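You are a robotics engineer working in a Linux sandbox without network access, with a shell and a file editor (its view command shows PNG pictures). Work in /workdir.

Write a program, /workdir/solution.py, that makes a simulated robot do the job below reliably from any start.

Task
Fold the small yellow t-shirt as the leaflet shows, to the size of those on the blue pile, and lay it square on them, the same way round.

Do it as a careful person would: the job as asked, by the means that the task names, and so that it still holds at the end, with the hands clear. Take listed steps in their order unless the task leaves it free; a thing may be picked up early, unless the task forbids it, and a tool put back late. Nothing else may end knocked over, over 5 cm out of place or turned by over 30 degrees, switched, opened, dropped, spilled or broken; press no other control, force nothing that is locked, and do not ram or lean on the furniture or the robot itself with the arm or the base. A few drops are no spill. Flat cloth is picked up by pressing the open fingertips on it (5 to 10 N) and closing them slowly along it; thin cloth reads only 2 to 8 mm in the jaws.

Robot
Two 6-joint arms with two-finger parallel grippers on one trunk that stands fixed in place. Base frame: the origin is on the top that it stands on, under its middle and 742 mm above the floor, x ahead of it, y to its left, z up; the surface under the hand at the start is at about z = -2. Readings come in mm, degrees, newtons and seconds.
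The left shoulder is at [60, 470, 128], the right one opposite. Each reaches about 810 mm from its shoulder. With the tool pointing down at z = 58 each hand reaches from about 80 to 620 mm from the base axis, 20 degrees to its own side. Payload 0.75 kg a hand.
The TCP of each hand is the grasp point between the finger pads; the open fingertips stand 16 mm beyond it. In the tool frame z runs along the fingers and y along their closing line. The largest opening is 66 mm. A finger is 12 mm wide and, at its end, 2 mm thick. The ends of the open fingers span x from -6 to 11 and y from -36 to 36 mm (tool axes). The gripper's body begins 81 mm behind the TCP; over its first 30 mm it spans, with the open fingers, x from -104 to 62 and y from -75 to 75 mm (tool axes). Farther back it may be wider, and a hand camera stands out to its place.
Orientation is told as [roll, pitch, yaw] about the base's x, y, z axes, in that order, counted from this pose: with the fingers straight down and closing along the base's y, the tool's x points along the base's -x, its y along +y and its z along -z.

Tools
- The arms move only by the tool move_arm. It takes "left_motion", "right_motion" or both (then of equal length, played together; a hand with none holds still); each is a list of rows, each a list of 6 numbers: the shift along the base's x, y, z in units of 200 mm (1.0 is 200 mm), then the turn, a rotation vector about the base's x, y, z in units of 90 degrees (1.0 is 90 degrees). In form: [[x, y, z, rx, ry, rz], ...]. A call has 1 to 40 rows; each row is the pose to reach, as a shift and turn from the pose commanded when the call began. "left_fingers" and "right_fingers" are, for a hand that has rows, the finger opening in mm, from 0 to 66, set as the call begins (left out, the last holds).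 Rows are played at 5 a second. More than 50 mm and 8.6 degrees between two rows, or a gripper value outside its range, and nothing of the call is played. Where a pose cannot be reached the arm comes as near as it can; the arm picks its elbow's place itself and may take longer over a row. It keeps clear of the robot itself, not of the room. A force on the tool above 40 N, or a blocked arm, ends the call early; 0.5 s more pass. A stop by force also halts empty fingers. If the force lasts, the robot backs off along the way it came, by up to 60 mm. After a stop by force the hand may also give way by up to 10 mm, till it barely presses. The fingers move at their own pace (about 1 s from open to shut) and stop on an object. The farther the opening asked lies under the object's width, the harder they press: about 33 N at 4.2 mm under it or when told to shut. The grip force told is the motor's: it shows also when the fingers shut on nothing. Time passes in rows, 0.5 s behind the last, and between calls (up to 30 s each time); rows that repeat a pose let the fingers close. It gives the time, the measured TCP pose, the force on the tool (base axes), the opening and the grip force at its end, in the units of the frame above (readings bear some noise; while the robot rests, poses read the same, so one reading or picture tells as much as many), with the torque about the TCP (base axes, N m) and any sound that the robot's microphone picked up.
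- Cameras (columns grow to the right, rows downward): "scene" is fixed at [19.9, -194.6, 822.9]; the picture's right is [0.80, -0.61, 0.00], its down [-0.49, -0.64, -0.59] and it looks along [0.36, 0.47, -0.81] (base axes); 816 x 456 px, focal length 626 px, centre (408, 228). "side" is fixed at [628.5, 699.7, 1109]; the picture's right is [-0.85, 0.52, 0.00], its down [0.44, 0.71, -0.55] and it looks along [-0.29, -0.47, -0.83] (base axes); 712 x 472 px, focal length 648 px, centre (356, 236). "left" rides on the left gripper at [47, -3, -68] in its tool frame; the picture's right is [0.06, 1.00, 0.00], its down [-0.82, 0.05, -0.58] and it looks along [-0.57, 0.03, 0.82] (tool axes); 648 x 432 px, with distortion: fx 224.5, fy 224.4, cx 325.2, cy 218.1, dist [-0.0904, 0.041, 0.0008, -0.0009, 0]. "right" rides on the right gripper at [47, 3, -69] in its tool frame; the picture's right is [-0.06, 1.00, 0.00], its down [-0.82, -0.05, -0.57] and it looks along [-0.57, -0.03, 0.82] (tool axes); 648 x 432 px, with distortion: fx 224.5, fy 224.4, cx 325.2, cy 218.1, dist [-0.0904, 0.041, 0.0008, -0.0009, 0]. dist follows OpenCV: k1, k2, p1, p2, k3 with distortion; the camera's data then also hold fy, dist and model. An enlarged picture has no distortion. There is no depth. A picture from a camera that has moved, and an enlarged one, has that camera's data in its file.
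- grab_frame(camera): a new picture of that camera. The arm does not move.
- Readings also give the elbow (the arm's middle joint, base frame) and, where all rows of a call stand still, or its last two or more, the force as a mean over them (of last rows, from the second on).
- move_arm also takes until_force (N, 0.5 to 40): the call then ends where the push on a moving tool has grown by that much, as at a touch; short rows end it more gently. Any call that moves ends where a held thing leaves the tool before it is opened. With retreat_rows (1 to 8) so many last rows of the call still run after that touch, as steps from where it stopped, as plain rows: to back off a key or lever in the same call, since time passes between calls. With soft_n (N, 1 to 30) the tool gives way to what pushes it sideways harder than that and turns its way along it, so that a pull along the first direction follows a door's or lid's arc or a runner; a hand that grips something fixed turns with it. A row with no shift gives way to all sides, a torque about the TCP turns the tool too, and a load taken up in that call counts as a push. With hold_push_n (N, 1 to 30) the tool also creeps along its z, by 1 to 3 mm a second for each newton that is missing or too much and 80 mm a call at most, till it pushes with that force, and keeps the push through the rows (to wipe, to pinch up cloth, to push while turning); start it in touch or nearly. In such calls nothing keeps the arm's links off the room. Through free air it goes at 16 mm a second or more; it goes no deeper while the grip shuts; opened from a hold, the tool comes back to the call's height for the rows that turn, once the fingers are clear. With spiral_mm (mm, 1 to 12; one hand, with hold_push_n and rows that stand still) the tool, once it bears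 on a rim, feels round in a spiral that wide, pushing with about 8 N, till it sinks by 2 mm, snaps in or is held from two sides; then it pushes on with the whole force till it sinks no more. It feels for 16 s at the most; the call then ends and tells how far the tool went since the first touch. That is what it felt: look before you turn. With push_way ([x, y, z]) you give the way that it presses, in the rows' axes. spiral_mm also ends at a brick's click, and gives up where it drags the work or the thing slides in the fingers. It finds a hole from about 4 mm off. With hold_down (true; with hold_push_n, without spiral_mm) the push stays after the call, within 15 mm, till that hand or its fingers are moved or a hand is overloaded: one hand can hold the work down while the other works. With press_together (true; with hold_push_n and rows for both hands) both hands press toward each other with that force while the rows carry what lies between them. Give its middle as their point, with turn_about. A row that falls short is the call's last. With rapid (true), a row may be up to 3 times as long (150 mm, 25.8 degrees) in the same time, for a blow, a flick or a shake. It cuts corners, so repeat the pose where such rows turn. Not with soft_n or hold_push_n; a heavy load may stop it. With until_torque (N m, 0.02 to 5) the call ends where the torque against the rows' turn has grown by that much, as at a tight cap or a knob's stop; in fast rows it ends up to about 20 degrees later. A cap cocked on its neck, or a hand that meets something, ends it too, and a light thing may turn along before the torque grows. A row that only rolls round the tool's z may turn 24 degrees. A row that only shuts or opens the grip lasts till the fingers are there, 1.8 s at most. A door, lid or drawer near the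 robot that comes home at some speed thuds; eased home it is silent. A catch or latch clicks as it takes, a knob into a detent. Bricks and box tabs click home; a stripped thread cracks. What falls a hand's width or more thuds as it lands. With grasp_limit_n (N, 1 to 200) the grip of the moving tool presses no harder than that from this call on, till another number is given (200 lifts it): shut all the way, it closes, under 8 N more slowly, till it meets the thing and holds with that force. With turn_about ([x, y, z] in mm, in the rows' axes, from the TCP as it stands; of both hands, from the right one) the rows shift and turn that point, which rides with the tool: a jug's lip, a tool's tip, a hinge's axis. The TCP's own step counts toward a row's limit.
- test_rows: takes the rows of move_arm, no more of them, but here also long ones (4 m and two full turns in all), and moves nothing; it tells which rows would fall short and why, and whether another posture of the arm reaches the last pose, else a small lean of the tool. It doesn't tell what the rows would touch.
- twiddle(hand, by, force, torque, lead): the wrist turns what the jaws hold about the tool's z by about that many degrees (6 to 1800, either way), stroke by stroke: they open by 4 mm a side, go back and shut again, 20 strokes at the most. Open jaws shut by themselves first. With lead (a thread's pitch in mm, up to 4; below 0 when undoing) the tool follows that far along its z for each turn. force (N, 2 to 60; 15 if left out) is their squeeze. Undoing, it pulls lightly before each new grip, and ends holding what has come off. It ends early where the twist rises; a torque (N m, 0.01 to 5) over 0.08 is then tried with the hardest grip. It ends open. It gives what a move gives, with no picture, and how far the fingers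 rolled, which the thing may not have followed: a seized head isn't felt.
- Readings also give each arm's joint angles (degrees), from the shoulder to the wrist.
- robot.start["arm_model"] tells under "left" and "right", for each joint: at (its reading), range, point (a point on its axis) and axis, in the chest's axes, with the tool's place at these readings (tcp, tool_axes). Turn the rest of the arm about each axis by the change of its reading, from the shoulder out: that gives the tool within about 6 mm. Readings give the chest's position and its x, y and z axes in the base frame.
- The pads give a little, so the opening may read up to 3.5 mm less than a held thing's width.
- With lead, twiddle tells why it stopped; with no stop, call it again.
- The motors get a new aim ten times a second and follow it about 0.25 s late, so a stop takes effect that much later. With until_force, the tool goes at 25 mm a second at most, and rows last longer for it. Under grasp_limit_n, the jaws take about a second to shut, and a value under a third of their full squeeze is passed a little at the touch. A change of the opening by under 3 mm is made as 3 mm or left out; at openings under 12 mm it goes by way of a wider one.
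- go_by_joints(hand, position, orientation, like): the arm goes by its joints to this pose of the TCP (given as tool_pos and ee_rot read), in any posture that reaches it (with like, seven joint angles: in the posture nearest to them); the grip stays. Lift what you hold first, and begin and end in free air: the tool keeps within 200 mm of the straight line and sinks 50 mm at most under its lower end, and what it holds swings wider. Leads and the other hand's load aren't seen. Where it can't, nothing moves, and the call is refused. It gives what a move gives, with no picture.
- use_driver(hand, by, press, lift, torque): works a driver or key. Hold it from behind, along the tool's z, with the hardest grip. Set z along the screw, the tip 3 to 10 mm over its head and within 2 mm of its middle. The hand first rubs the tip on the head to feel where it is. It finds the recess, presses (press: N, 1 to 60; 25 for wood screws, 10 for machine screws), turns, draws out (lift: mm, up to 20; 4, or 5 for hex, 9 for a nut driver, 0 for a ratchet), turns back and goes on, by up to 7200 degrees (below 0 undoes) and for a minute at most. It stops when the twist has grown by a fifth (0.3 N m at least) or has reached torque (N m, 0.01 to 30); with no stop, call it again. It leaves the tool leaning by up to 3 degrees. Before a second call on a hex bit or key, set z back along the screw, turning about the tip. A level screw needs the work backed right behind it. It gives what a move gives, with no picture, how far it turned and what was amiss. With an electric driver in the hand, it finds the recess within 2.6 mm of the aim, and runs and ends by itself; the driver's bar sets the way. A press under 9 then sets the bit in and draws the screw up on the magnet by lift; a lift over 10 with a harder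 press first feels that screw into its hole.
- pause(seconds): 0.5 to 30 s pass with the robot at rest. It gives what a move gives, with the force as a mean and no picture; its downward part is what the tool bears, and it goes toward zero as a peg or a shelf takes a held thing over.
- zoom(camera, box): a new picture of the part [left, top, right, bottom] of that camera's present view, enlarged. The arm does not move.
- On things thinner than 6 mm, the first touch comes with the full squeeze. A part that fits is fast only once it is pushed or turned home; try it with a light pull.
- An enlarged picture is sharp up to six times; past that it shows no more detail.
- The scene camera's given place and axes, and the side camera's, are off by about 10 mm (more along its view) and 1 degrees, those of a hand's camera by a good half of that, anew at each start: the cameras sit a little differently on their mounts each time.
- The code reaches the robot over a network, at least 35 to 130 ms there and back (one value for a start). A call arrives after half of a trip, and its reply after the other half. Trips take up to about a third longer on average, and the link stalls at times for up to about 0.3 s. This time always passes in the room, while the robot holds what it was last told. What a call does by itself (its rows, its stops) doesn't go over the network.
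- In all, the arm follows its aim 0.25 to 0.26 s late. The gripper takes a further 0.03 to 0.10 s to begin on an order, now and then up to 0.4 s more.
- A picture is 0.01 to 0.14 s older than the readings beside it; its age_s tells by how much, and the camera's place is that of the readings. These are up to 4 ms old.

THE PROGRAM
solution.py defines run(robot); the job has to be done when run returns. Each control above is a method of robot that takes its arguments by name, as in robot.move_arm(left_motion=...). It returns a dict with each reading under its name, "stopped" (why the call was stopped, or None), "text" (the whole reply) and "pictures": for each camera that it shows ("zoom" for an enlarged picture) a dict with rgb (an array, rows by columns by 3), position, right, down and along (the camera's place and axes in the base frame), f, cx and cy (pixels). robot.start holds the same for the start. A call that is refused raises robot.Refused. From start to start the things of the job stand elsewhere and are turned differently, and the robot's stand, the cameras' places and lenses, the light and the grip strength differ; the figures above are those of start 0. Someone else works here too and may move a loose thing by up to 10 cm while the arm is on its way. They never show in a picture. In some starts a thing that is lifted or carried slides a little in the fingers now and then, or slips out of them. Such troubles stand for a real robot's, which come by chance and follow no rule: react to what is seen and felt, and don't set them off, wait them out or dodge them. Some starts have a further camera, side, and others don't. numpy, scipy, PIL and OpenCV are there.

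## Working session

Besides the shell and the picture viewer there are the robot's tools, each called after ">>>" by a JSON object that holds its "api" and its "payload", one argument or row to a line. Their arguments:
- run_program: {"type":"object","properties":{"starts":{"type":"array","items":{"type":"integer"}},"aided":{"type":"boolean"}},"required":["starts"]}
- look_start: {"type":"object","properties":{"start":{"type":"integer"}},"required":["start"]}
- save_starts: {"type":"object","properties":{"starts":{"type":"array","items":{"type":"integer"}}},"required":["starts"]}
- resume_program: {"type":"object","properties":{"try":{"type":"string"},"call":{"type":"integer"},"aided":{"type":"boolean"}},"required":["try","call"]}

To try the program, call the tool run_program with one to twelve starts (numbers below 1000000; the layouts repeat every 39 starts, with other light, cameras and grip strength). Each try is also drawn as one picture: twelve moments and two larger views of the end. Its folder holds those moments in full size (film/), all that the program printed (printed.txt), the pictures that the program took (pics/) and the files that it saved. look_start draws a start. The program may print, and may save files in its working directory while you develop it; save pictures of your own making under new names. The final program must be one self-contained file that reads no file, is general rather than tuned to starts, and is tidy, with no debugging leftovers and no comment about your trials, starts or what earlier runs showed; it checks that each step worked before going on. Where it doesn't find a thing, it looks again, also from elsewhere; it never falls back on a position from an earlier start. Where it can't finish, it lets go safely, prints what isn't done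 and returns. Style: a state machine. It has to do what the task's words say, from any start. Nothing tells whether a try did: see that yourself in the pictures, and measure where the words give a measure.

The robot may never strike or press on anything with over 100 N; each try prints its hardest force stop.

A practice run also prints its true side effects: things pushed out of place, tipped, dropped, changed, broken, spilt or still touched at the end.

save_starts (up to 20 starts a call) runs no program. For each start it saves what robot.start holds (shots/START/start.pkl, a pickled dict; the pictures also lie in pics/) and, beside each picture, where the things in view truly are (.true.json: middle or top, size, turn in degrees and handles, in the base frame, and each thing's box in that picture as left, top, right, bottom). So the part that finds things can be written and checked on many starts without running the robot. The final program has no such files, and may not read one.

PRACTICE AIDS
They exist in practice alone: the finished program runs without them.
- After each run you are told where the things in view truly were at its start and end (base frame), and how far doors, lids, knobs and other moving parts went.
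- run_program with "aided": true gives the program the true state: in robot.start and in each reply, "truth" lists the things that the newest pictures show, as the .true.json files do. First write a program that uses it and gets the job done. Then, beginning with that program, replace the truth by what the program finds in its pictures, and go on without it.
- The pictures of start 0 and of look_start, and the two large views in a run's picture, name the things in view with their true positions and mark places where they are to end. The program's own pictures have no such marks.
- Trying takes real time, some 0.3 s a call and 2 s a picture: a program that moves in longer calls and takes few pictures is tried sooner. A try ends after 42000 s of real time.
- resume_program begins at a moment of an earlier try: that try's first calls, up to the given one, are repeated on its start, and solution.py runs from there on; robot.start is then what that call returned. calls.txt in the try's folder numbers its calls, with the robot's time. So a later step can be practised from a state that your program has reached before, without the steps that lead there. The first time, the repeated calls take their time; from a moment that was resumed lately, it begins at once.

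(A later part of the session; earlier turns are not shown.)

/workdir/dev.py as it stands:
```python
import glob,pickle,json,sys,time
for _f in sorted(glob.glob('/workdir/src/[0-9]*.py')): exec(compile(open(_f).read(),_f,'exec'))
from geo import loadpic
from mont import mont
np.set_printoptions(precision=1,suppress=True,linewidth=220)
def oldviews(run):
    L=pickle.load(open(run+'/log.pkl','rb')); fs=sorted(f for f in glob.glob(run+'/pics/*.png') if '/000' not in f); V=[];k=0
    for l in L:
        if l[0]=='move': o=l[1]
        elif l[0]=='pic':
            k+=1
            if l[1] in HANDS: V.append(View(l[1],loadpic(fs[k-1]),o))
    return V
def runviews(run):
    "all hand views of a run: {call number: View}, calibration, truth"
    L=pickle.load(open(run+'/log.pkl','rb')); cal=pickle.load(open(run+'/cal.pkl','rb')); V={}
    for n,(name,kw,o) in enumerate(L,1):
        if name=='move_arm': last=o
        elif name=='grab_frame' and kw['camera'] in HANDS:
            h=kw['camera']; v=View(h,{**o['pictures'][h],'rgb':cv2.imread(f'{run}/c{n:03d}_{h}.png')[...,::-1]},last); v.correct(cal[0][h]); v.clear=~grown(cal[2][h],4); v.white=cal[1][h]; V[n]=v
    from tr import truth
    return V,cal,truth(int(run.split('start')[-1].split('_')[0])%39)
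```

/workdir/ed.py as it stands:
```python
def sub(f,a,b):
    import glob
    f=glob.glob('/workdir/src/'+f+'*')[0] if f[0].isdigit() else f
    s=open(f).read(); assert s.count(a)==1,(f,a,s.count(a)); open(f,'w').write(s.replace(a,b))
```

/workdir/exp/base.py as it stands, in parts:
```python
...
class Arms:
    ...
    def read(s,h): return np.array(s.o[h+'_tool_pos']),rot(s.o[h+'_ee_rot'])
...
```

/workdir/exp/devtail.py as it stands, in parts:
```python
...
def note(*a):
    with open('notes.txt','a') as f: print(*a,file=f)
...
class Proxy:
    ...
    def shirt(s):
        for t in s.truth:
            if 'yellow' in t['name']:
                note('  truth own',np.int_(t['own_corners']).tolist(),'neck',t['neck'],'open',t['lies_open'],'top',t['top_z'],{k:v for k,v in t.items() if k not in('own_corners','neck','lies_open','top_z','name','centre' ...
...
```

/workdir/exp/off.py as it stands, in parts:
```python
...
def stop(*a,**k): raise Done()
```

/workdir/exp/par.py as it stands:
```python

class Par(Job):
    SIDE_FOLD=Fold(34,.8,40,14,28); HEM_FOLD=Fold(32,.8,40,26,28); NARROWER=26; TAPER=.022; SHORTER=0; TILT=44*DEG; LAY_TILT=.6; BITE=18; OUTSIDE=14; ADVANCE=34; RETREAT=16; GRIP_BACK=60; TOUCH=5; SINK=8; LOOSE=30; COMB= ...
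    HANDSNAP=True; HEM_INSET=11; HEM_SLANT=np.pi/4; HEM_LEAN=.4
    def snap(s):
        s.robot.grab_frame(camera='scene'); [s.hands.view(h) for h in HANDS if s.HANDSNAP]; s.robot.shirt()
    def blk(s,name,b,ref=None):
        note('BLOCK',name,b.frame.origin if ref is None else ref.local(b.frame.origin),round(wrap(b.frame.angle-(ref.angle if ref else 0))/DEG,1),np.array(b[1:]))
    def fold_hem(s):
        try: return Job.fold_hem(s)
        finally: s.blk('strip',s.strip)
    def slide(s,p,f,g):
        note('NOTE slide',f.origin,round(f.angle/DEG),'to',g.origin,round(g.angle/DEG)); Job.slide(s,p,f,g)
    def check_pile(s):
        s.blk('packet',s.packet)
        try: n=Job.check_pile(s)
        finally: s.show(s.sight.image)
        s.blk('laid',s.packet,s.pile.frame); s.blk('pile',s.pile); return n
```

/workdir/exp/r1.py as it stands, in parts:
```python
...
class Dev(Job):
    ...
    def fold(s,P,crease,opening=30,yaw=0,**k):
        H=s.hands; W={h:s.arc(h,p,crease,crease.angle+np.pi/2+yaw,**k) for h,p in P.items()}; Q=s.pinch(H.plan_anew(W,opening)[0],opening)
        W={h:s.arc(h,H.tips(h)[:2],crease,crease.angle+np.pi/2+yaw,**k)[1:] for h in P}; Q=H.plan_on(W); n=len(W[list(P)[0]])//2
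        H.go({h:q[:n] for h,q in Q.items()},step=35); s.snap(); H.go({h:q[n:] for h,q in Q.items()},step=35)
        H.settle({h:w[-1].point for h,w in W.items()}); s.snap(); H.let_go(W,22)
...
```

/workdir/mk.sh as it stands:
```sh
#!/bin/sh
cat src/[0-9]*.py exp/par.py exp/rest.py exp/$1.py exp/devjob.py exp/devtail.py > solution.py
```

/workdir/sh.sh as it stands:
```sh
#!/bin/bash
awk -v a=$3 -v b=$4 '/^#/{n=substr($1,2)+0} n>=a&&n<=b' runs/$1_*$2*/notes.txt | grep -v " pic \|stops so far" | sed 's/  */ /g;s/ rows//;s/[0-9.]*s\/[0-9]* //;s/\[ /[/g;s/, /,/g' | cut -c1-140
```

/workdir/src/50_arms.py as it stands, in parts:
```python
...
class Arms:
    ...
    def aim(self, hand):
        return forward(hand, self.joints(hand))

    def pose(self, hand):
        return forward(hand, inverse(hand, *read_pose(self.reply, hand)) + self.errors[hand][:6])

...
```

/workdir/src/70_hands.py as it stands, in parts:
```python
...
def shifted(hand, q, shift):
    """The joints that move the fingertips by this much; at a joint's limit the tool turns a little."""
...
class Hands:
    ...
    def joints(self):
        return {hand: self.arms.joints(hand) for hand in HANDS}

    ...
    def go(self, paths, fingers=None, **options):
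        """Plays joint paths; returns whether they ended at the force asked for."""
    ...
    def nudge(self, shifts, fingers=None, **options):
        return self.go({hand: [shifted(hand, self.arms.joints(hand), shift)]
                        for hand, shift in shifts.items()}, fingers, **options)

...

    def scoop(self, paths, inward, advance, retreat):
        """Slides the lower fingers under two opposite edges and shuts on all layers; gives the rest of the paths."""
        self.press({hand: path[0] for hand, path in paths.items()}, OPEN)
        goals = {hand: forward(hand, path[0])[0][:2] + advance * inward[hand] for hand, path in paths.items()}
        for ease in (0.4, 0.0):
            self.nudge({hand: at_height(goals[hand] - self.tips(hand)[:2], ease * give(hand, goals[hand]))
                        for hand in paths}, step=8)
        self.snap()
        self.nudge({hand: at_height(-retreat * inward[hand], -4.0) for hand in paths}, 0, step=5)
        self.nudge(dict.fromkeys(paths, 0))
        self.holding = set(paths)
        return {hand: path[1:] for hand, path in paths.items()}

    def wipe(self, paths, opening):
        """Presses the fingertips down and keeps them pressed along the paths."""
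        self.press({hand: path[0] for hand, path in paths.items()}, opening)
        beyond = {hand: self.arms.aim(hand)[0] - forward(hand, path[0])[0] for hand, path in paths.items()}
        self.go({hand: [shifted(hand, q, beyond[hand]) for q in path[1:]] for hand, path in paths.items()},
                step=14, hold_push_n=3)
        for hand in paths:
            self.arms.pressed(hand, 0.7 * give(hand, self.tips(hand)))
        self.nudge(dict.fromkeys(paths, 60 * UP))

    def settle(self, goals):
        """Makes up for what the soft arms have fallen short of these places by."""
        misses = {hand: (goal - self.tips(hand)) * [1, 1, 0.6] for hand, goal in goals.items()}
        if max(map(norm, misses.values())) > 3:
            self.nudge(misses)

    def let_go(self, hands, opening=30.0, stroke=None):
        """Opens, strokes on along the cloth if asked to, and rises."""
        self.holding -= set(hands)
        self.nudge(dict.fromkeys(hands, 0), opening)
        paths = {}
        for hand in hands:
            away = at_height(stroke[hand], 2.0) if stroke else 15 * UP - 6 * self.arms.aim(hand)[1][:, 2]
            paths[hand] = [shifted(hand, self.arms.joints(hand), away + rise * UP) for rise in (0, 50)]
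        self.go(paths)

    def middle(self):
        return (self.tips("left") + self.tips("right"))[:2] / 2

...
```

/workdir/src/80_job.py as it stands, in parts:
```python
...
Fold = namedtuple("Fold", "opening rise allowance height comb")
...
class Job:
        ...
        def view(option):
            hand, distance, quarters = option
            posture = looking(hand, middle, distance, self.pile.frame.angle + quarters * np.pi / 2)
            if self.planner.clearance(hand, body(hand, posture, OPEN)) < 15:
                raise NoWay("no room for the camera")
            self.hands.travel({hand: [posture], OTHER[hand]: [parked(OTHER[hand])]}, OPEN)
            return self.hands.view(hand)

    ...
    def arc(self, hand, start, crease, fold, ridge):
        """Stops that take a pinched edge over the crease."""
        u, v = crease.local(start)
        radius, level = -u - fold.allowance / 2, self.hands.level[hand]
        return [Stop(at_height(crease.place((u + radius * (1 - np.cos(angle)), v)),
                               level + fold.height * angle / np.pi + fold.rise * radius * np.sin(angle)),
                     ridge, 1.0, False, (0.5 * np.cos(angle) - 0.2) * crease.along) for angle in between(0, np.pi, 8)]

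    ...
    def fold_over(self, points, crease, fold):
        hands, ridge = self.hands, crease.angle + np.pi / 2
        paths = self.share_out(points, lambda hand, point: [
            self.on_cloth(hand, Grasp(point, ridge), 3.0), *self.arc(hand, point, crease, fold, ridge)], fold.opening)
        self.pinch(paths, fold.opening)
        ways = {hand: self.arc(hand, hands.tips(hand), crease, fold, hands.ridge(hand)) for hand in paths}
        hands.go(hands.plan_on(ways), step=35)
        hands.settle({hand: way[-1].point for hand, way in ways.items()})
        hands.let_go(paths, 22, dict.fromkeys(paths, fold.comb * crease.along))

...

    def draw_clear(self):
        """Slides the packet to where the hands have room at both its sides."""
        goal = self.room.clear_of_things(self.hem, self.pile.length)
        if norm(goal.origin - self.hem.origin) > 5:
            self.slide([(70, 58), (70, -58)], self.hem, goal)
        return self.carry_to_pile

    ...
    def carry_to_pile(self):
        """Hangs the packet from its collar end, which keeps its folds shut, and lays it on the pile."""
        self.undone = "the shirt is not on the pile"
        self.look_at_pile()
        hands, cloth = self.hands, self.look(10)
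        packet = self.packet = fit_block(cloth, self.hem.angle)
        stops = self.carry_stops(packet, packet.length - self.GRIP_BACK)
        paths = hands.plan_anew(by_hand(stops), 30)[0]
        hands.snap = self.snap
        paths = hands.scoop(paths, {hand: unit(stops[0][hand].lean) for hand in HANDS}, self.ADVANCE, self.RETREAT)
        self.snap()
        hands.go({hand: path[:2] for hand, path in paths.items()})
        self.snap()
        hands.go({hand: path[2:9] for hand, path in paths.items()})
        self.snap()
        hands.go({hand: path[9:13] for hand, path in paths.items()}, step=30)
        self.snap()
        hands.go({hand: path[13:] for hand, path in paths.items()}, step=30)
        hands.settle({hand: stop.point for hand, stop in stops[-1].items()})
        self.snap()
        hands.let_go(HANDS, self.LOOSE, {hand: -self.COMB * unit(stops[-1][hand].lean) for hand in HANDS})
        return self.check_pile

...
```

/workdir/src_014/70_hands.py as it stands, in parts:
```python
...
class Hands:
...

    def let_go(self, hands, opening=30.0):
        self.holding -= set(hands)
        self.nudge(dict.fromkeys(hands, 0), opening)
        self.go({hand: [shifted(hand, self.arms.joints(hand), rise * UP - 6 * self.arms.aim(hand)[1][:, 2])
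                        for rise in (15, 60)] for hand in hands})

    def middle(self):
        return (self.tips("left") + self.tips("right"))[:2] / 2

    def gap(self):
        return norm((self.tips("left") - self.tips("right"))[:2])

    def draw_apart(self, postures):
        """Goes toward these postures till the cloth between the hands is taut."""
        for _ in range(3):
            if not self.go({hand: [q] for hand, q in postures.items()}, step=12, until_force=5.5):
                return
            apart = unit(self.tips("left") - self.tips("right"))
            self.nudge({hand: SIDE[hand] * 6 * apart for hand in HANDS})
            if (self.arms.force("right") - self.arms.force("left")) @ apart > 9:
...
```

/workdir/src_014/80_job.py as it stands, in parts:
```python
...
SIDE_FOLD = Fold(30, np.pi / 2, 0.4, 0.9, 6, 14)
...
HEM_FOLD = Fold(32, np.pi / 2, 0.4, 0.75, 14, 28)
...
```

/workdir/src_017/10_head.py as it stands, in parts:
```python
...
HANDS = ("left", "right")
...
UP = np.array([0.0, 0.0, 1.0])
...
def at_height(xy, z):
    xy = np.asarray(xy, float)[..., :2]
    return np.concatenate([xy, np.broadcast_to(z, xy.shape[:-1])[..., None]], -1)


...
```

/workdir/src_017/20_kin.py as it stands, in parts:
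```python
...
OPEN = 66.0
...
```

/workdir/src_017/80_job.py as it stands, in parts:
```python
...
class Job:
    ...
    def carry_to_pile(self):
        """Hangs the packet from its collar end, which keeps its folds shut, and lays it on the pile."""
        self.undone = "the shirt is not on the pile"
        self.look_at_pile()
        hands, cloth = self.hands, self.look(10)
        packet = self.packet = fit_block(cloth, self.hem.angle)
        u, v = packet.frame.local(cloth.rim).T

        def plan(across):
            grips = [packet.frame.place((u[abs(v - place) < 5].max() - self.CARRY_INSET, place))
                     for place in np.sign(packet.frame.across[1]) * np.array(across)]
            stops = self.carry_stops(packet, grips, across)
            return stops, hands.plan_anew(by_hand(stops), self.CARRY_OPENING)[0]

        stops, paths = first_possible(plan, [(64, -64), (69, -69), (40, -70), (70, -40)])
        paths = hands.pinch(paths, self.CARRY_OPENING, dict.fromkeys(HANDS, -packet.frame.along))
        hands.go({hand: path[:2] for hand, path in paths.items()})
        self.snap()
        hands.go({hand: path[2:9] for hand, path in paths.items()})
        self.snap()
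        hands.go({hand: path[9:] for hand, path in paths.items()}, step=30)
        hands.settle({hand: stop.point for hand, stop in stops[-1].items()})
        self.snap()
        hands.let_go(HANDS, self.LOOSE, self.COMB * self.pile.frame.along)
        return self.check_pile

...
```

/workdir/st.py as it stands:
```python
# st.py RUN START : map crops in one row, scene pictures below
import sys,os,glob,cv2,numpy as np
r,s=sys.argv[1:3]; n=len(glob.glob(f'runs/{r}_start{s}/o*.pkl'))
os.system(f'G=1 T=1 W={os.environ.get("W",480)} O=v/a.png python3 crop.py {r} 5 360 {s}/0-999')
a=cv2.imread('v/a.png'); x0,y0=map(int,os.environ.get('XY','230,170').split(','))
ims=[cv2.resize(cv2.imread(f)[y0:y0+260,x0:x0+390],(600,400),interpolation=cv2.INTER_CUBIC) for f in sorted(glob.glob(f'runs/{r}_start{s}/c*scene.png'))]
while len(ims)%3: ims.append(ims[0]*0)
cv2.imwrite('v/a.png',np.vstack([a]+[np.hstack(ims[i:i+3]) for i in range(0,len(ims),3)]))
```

View /workdir/v/a.png

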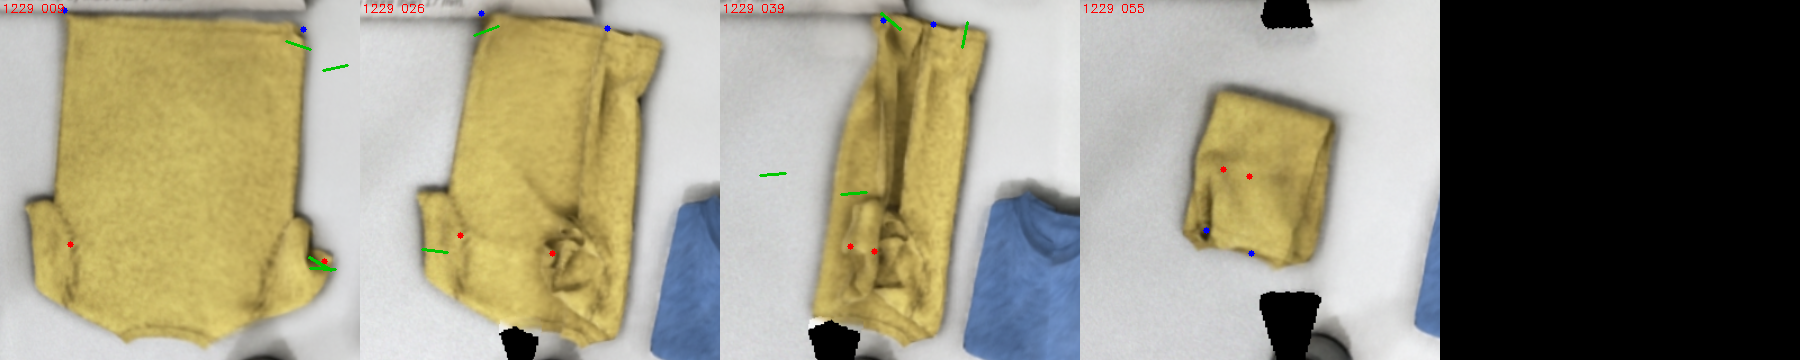

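```bash
cd /workdir; cp -r src src_018; python3 - <<'E'
from ed import sub
import re,shutil
shutil.copy('src_017/45_plan.py','src/45_plan.py'); shutil.copy('src_017/75_places.py','src/75_places.py')
s=open('src/80_job.py').read(); o=open('src_017/80_job.py').read()
cut=lambda t:(t.index('    def draw_clear'),t.index('    def check_pile'))
a,b=cut(s); c,d=cut(o); open('src/80_job.py','w').write(s[:a]+o[c:d]+s[b:])
s=open('src/70_hands.py').read()
s=s[:s.index('    def scoop')]+s[s.index('    def wipe'):]
s=s[:s.index('    def let_go')]+'''    def let_go(self, hands, opening=30.0):
        self.holding -= set(hands)
        self.nudge(dict.fromkeys(hands, 0), opening)
        self.go({hand: [shifted(hand, self.arms.joints(hand), rise * UP - 6 * self.arms.aim(hand)[1][:, 2])
                        for rise in (15, 60)] for hand in hands})

    def let_uncurl(self, hands, opening, away):
        """Opens with one finger going up and the other away, so that the doubled edge can spring straight."""
        self.holding -= set(hands)
        self.nudge(dict.fromkeys(hands, 0), 16)
        paths = {}
        for hand in hands:
            jaws = self.arms.aim(hand)[1][:, 1]
            part = opening / 2 * at_height(np.sign(jaws[:2] @ away) * jaws, abs(jaws[2]))
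            paths[hand] = [shifted(hand, self.arms.joints(hand), share * part + at_height(on * away, rise))
                           for share, on, rise in ((0.5, 0, 2), (1, 0, 4), (1, 3, 6), (1, 20, 22), (1, 25, 55))]
        self.go(paths, opening)

'''+s[s.index('    def middle'):]
open('src/70_hands.py','w').write(s)
sub('80','hands.let_go(paths, 22, dict.fromkeys(paths, fold.comb * crease.along))','self.snap2()\n        hands.let_uncurl(paths, fold.comb, crease.along)')
sub('80','hands.let_go(HANDS, self.LOOSE, self.COMB * self.pile.frame.along)','hands.let_uncurl(HANDS, OPEN, self.pile.frame.along)')
sub('80','''        self.snap()
        hands.go({hand: path[9:] for''','''        hands.settle({hand: stop.point for hand, stop in stops[9].items()})
        self.snap()
        hands.go({hand: path[9:] for''')
sub('80','(0.5 * np.cos(angle) - 0.2) * crease.along','(0.6 * np.cos(angle) - 0.3) * crease.along')
s=open('exp/par.py').read()
s=re.sub(r'    SIDE_FOLD=.*\n','''    SIDE_FOLD=Fold(32,.8,40,18,50); HEM_FOLD=Fold(32,.8,40,30,50); NARROWER=26; TAPER=.022; SHORTER=0; TILT=.15; CARRY_OPENING=54; CARRY_INSET=21; TOUCH=5; SINK=5; LAY_LEAN=.9
    def snap2(s):
        note('  tools',*[(np.int_(100*s.arms.pose(h)[1][:,2]),np.int_(100*s.arms.pose(h)[1][:,1])) for h in HANDS]); [s.hands.view(h) for h in HANDS if s.HANDSNAP]
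''',s)
s=s.replace("[s.hands.view(h) for h in HANDS if s.HANDSNAP]; s.robot.shirt()","s.snap2(); s.robot.shirt()")
open('exp/par.py','w').write(s)
E
./mk.sh r3; ./fk.sh 1229;  grep -h "TROUBLE\|Trace\|slide\|tools" /tmp/f_start1229/notes.txt | cut -c1-220 | uniq; sed -i 's/| cut -c1-140/| sed "s,array,,g" | grep -v "^ *[~^]\\|^ *File\\|^places" | cut -c1-140/' sh.sh
```

```text
1229: 1229 20 time 216
  tools (array([ -3, -46, -88]), array([-19,  86, -45])) (array([ 58,  -4, -80]), array([ -7, -99,   0]))
NOTE slide [482.   79.2] 175 to [495.4 -24.8] 180
  tools (array([ 34,  -1, -93]), array([ -4, -99,   0])) (array([  2,  46, -88]), array([-67,  65,  33]))
  tools (array([ -8, -15, -98]), array([-99,   0,   8])) (array([ 26,  21, -93]), array([-92, -22, -31]))
NOTE slide [291.8 -24.4] 180 to [401.8 -24.4] 180
  tools (array([ 14, -57, -80]), array([-97, -23,   0])) (array([ 16,   6, -98]), array([-98,   2, -16]))
  tools (array([-57, -70, -40]), array([-81,  44,  37])) (array([  0, -34, -93]), array([-99,   0,   0]))
  tools (array([-31, -61, -71]), array([-94,  30,  14])) (array([-45,  11, -88]), array([-85,  22,  46]))
```

>>> {"api": "resume_program", "payload": {
  "try": "016_start1229",
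  "call": 108,
  "aided": true
}}

```text
start 1229: the program ran to its end; ended at 261 s after 82 calls; force stops 0; side effects: none; picture: runs/019_start1229/film.png
truly, at the start (base frame, mm): small yellow t-shirt middle [204.0, 126.0, 21.0], its own corners (two of the hem, then the upper outer ends) [[151.0, 110.0, 2.0], [209.0, 131.0, 1.0], [228.0, 59.0, 1.0], [177.0, 246.0, 1.0]], the middle of its top edge [255.0, 154.0, 1.0], 22% lying open; leaflet middle [481.0, 126.0, 132.0], turned -103.0 degrees; folded blue t-shirt middle [153.0, -246.0, 31.0], turned -105.0 degrees; folded blue t-shirt middle [149.0, -252.0, 10.0], turned -107.0 degrees
truly, at the end (base frame, mm): small yellow t-shirt middle [139.0, -256.0, 61.0], its own corners (two of the hem, then the upper outer ends) [[242.0, -211.0, 64.0], [231.0, -272.0, 59.0], [128.0, -290.0, 57.0], [157.0, -198.0, 65.0]], the middle of its top edge [230.0, -252.0, 70.0], 23% lying open; folded blue t-shirt middle [153.0, -246.0, 31.0], turned -105.0 degrees; folded blue t-shirt middle [149.0, -252.0, 10.0], turned -107.0 degrees
```

```bash
cd /workdir; python3 st.py 019 1229; ./sh.sh 019 1229 10 220 | grep -v "w6[56]\|w3[12]"
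```

```text
#12 1 l:[467 -52 6] F[4.1 -5.5 8.8] w2.2/32 r:[169 -78 6] F[0.9 1.8 6.4] w3.8/10 
#13 16 l:[460 58 13] F[3.9 -3.8 0.4] w2.2/34 r:[170 114 28] F[-1.1 -2.4 0. ] w3.4/9 
#14 1 l:[474 53 37] F[-3.8 3.2 -0.4] w2.2/33 r:[175 117 22] F[-0.7 -6.4 -0.4] w3.4/9 
 tools (([-2,-47,-87]),([-2,-87,48])) (([13,11,-98]),([-1,-99,-11]))
#17 1 l:[475 52 38] F[-4.4 2.9 0. ] w16.2/0 r:[175 118 22] F[-2.3 -5.1 0.3] w15.4/0 
#18 5 l:[476 100 79] F[-0.8 0.3 -2.5] w50.2/0 r:[178 162 50] F[0.8 1.4 -0.8] w49.5/0 
NOTE draw_nearer
NOTE slide [498.3 98.6] 177 to [490.5 -45.2] 177
#19 23 l:[169 58 52] F[1.5 -0.1 0.9] w24.1/0 r:[444 49 43] F[-4. -4.8 0. ] w23.6/0 
#20 4 l:[180 51 7] F[1.2 0.1 6.9] w24.1/0 r:[452 53 11] F[0.3 1.8 13. ] w23.6/0 
#21 12 l:[174 -85 9] F[-1.9 6.3 4.1] w24.0/0 r:[439 -90 6] F[3.5 5.1 5.4] w23.6/0 
#22 2 l:[172 -84 39] F[-0.5 1.8 -2.4] w24.1/0 r:[436 -96 50] F[-1.1 -1. -0.9] w23.6/0 
NOTE check_side
 truth own [[516,93,3],[487,-91,11],[191,-11,16],[218,116,1]] neck [89.0,-9.0,1.0] open 0.69 top 31.0 {}
NOTE fold_side
#31 1 l:[205 144 5] F[0.9 -0.9 6.1] w3.4/33 r:[488 83 9] F[3.7 5.9 11.5] w4.2/4 
#32 12 l:[177 6 19] F[-1.2 5.9 0.8] w3.3/33 r:[464 -18 20] F[2.5 3.8 3.2] w2.4/33 
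#33 1 l:[178 -3 17] F[-0.6 7.4 1.1] w3.3/32 r:[474 -16 33] F[-4.9 -2.8 -0.9] w2.2/33 
 tools (([6,49,-86]),([13,85,49])) (([7,43,-89]),([-59,73,30]))
#36 1 l:[179 -4 16] F[-0.8 -0.8 0.8] w16.3/0 r:[475 -16 33] F[-1.8 -0.4 0.2] w16.3/0 
#37 5 l:[171 -47 62] F[1.9 -8.2 0.2] w50.2/0 r:[484 -59 74] F[1.6 0.8 -1.9] w50.2/0 
NOTE check_side
 truth own [[488,0,34],[497,-79,11],[186,-46,24],[201,34,10]] neck [92.0,1.0,1.0] open 0.46 top 41.0 {}
NOTE fold_hem
#46 1 l:[498 -27 13] F[-1. -1.5 9. ] w1.9/33 r:[493 -116 7] F[3. 2.1 8.7] w3.3/33 
#47 21 l:[139 38 40] F[0.4 -0.2 1.3] w1.8/33 r:[113 -56 46] F[0.7 0.2 0.6] w3.0/32 
#48 1 l:[142 39 29] F[0.4 2.5 1.8] w1.8/33 r:[114 -54 35] F[-0.4 -2.2 1.3] w3.0/33 
 tools (([35,-44,-82]),([80,58,2])) (([10,8,-99]),([93,33,13]))
#51 1 l:[142 39 29] F[-0.4 3.2 0.6] w15.8/0 r:[115 -53 34] F[-0.2 -1.6 0.9] w16.1/0 
#52 5 l:[98 30 67] F[-0.5 0.5 -2. ] w49.8/0 r:[67 -60 76] F[-0.9 1.4 -0.4] w49.9/0 
BLOCK strip [500.3 -70.6] 170.1 [427.4 164. 11.3 24.1]
NOTE draw_clear
NOTE slide [291.8 -34.4] 170 to [380.5 -49.8] 170
#53 18 l:[252 34 48] F[0.1 -1.3 0.8] w23.8/0 r:[233 -86 53] F[0.3 0.3 1. ] w24.0/0 
#54 4 l:[264 23 12] F[-2.6 4.9 15.1] w23.7/0 r:[241 -75 11] F[-1.6 -1.9 11.2] w23.8/0 
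#55 8 l:[343 21 15] F[-2.2 3.1 0.9] w23.8/0 r:[327 -94 11] F[-2.8 -1.7 3.4] w24.0/0 
#56 2 l:[342 24 51] F[-0.5 0.3 -2.5] w23.8/0 r:[326 -99 49] F[-0.1 0.4 -2. ] w24.0/0 
NOTE carry_to_pile
 truth own [[217,32,14],[191,-33,4],[286,-61,18],[297,20,8]] neck [189.0,-15.0,1.0] open 0.26 top 66.0 {}
#62 12 l:[212 36 50] F[1. -0.7 1.2] w54.0/0 r:[194 -86 46] F[-0.6 0.4 0.2] w53.7/0 
#63 4 l:[215 32 10] F[0.3 0.3 5.6] w53.9/0 r:[197 -82 9] F[-3.1 -7. 19. ] w53.5/0 
#64 1 l:[217 33 9] F[0.7 -4. 8.1] w7.6/9 r:[197 -82 8] F[0.9 2.6 7. ] w5.1/33 
#65 5 l:[267 35 106] F[-0.3 -3.5 -2.5] w6.5/5 r:[250 -93 111] F[0.4 3.4 -2. ] w4.8/33 
 tools (([4,-55,-82]),([-99,-13,3])) (([16,3,-98]),([-98,11,-16]))
 truth own [[269,40,119],[242,-45,104],[297,-65,54],[293,22,38]] neck [258.0,-16.0,99.0] open 0.17 top 142.0 {}
#69 17 l:[67 -156 260] F[-1.9 2.6 -1.7] w3.9/33 r:[24 -277 261] F[1.1 3.4 0.4] w4.6/33 
#70 1 l:[68 -162 261] F[-2.1 3.6 -2.3] w3.9/33 r:[23 -283 257] F[0.5 4.4 0.6] w4.8/34 
 tools (([-60,-68,-40]),([-79,46,39])) (([2,-35,-93]),([-99,0,-2]))
 truth own [[75,-161,267],[26,-230,252],[64,-264,186],[65,-177,176]] neck [41.0,-207.0,247.0] open 0.09 top 281.0 {}
#74 20 l:[213 -199 60] F[-1. -3. 8.4] w3.8/33 r:[188 -314 70] F[-1. 1.5 2.1] w4.6/33 
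#75 1 l:[221 -204 66] F[-4.9 5.4 1.1] w3.8/33 r:[189 -315 61] F[0. 1.1 1.1] w4.6/33 
 tools (([-21,-65,-72]),([-95,28,2])) (([-43,12,-89]),([-86,23,45]))
 truth own [[222,-203,75],[204,-272,76],[130,-291,57],[164,-198,60]] neck [198.0,-248.0,63.0] open 0.2 top 99.0 {}
#79 1 l:[225 -203 66] F[-1.7 0.9 1.6] w15.8/0 r:[188 -316 60] F[0.7 1. 0.9] w15.6/1 
NOTE check_pile
BLOCK packet [391.9 -47. ] 173.5 [219. 171.3 6.9 8.1]
 truth own [[242,-211,64],[231,-272,59],[128,-290,57],[157,-198,65]] neck [230.0,-252.0,70.0] open 0.23 top 95.0 {}
BLOCK laid [38. -27.8] 14.6 [174.5 176.5 36.9 48.9]
BLOCK pile [43. -219.3] -15.3 [216.4 175.9 4.3 5.7]
```

View /workdir/v/a.png

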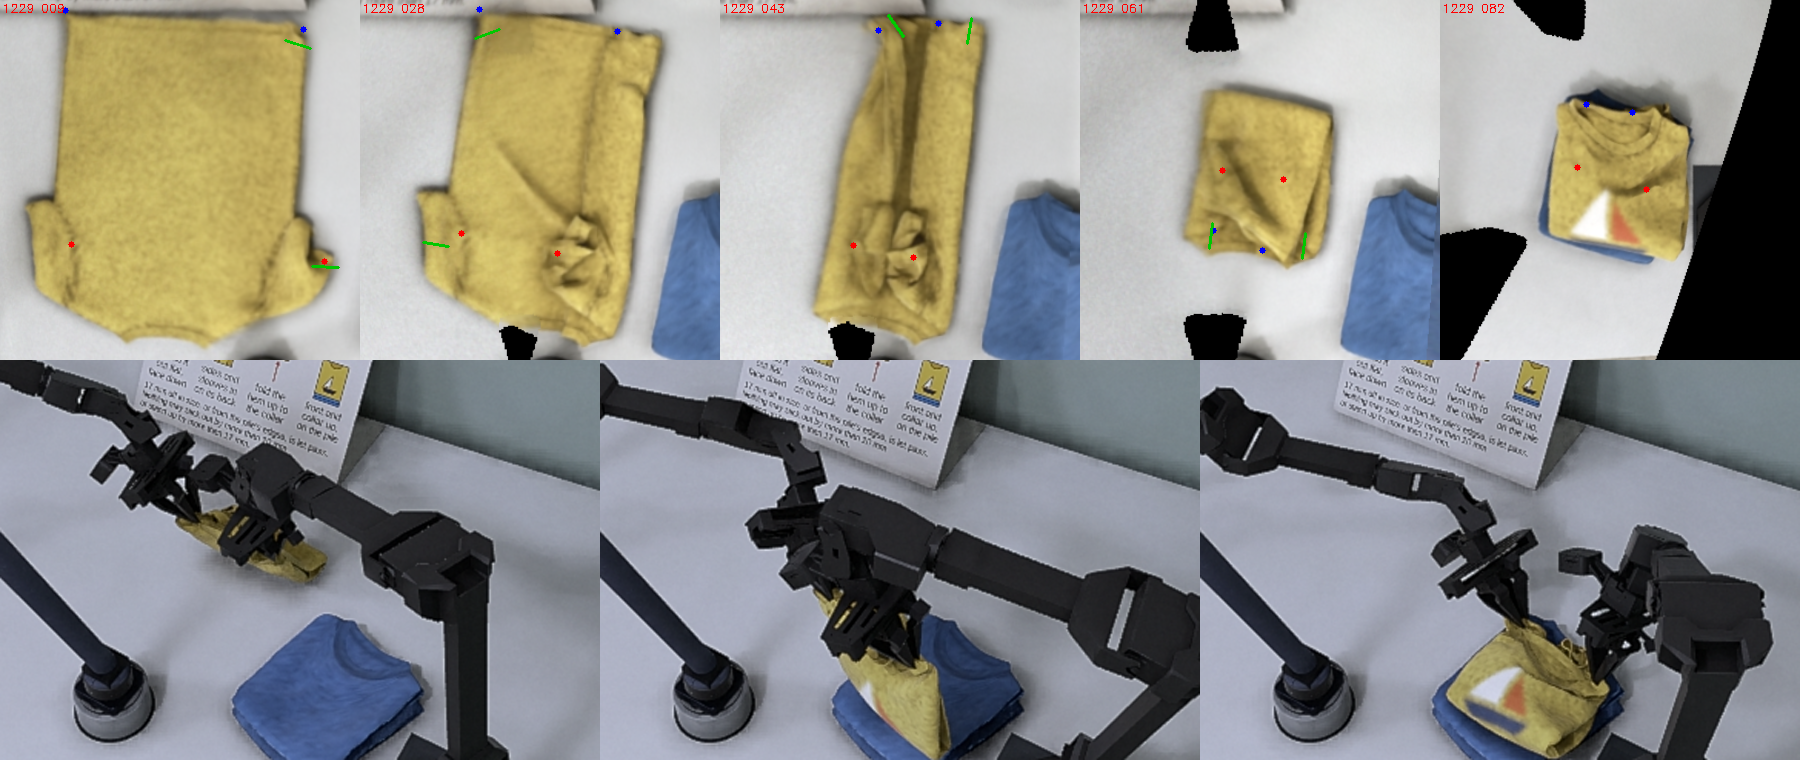

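```bash
cd /workdir; ls runs/019_start1229/c0[34]*; python3 - <<'E'
import cv2,numpy as np,glob
d='runs/019_start1229/'
def z(f,y,x,h): return cv2.resize(cv2.imread(d+f)[y:y+h,x:x+h*3//2],(600,400),interpolation=cv2.INTER_CUBIC)
ims=[z('c015_left.png',60,130,260),z('c035_right.png',60,130,260),z('c039_left.png',0,110,280),z('c040_right.png',0,110,280),z('c060_left.png',0,170,200),z('c082_right.png',20,170,200)]
cv2.imwrite('v/a.png',np.vstack([np.hstack(ims[:3]),np.hstack(ims[3:])]))
E
```

```text
runs/019_start1229/c034_left.png
runs/019_start1229/c035_right.png
runs/019_start1229/c039_left.png
runs/019_start1229/c040_right.png
runs/019_start1229/c042_left.png
runs/019_start1229/c043_right.png
runs/019_start1229/c049_left.png
```

View /workdir/v/a.png

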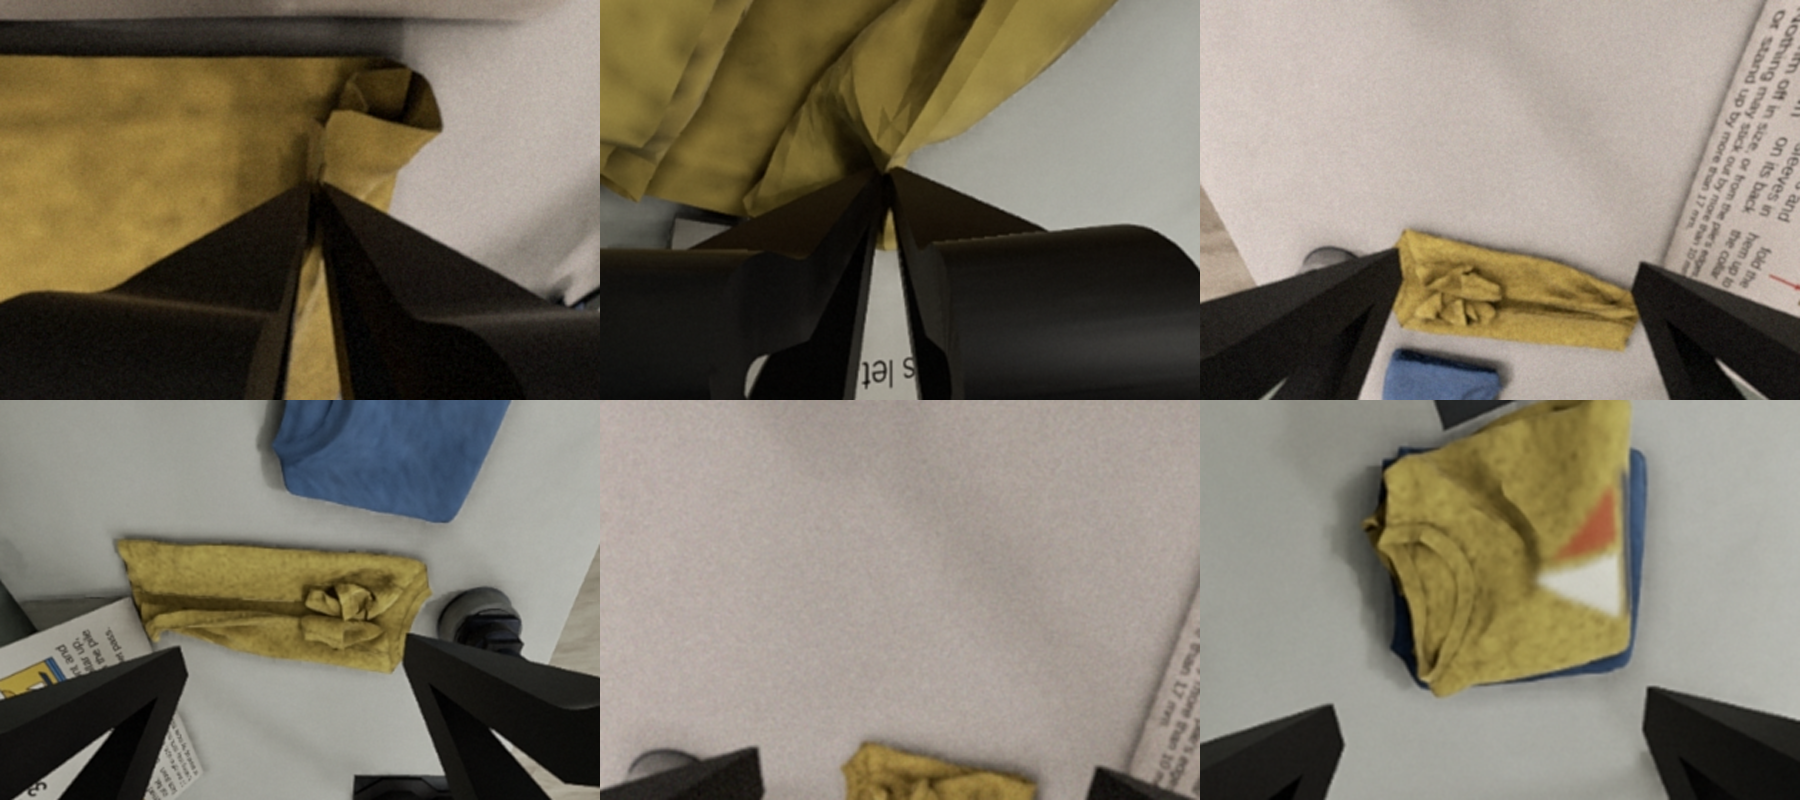

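```bash
cd /workdir; python3 - <<'E'
import glob,os
sel=[]
for d in sorted(glob.glob('runs/016_*')):
    n=0; R=[]
    for l in open(d+'/notes.txt'):
        if l[0]=='#': n=int(l.split()[0][1:])
        if l.startswith('ROUND'): R.append((n,l.split()[-1]))
    for a,b,c in zip(R,R[1:],R[2:]):
        if b[1]=='lay_by_hem' and c[1]=='fold_side': sel.append(f"{d[-4:]}/{a[0]},{b[0]},{c[0]}"); break
print(sel); os.system('G=1 T=1 W=600 O=v/a.png python3 crop.py 016 6 300 '+' '.join(sel))
E
```

```text
['1210/65,78,93', '1211/71,88,104', '1212/83,108,126', '1213/70,94,113', '1215/73,97,114', '1227/87,110,129', '1229/70,89,108', '1233/87,102,115']
```

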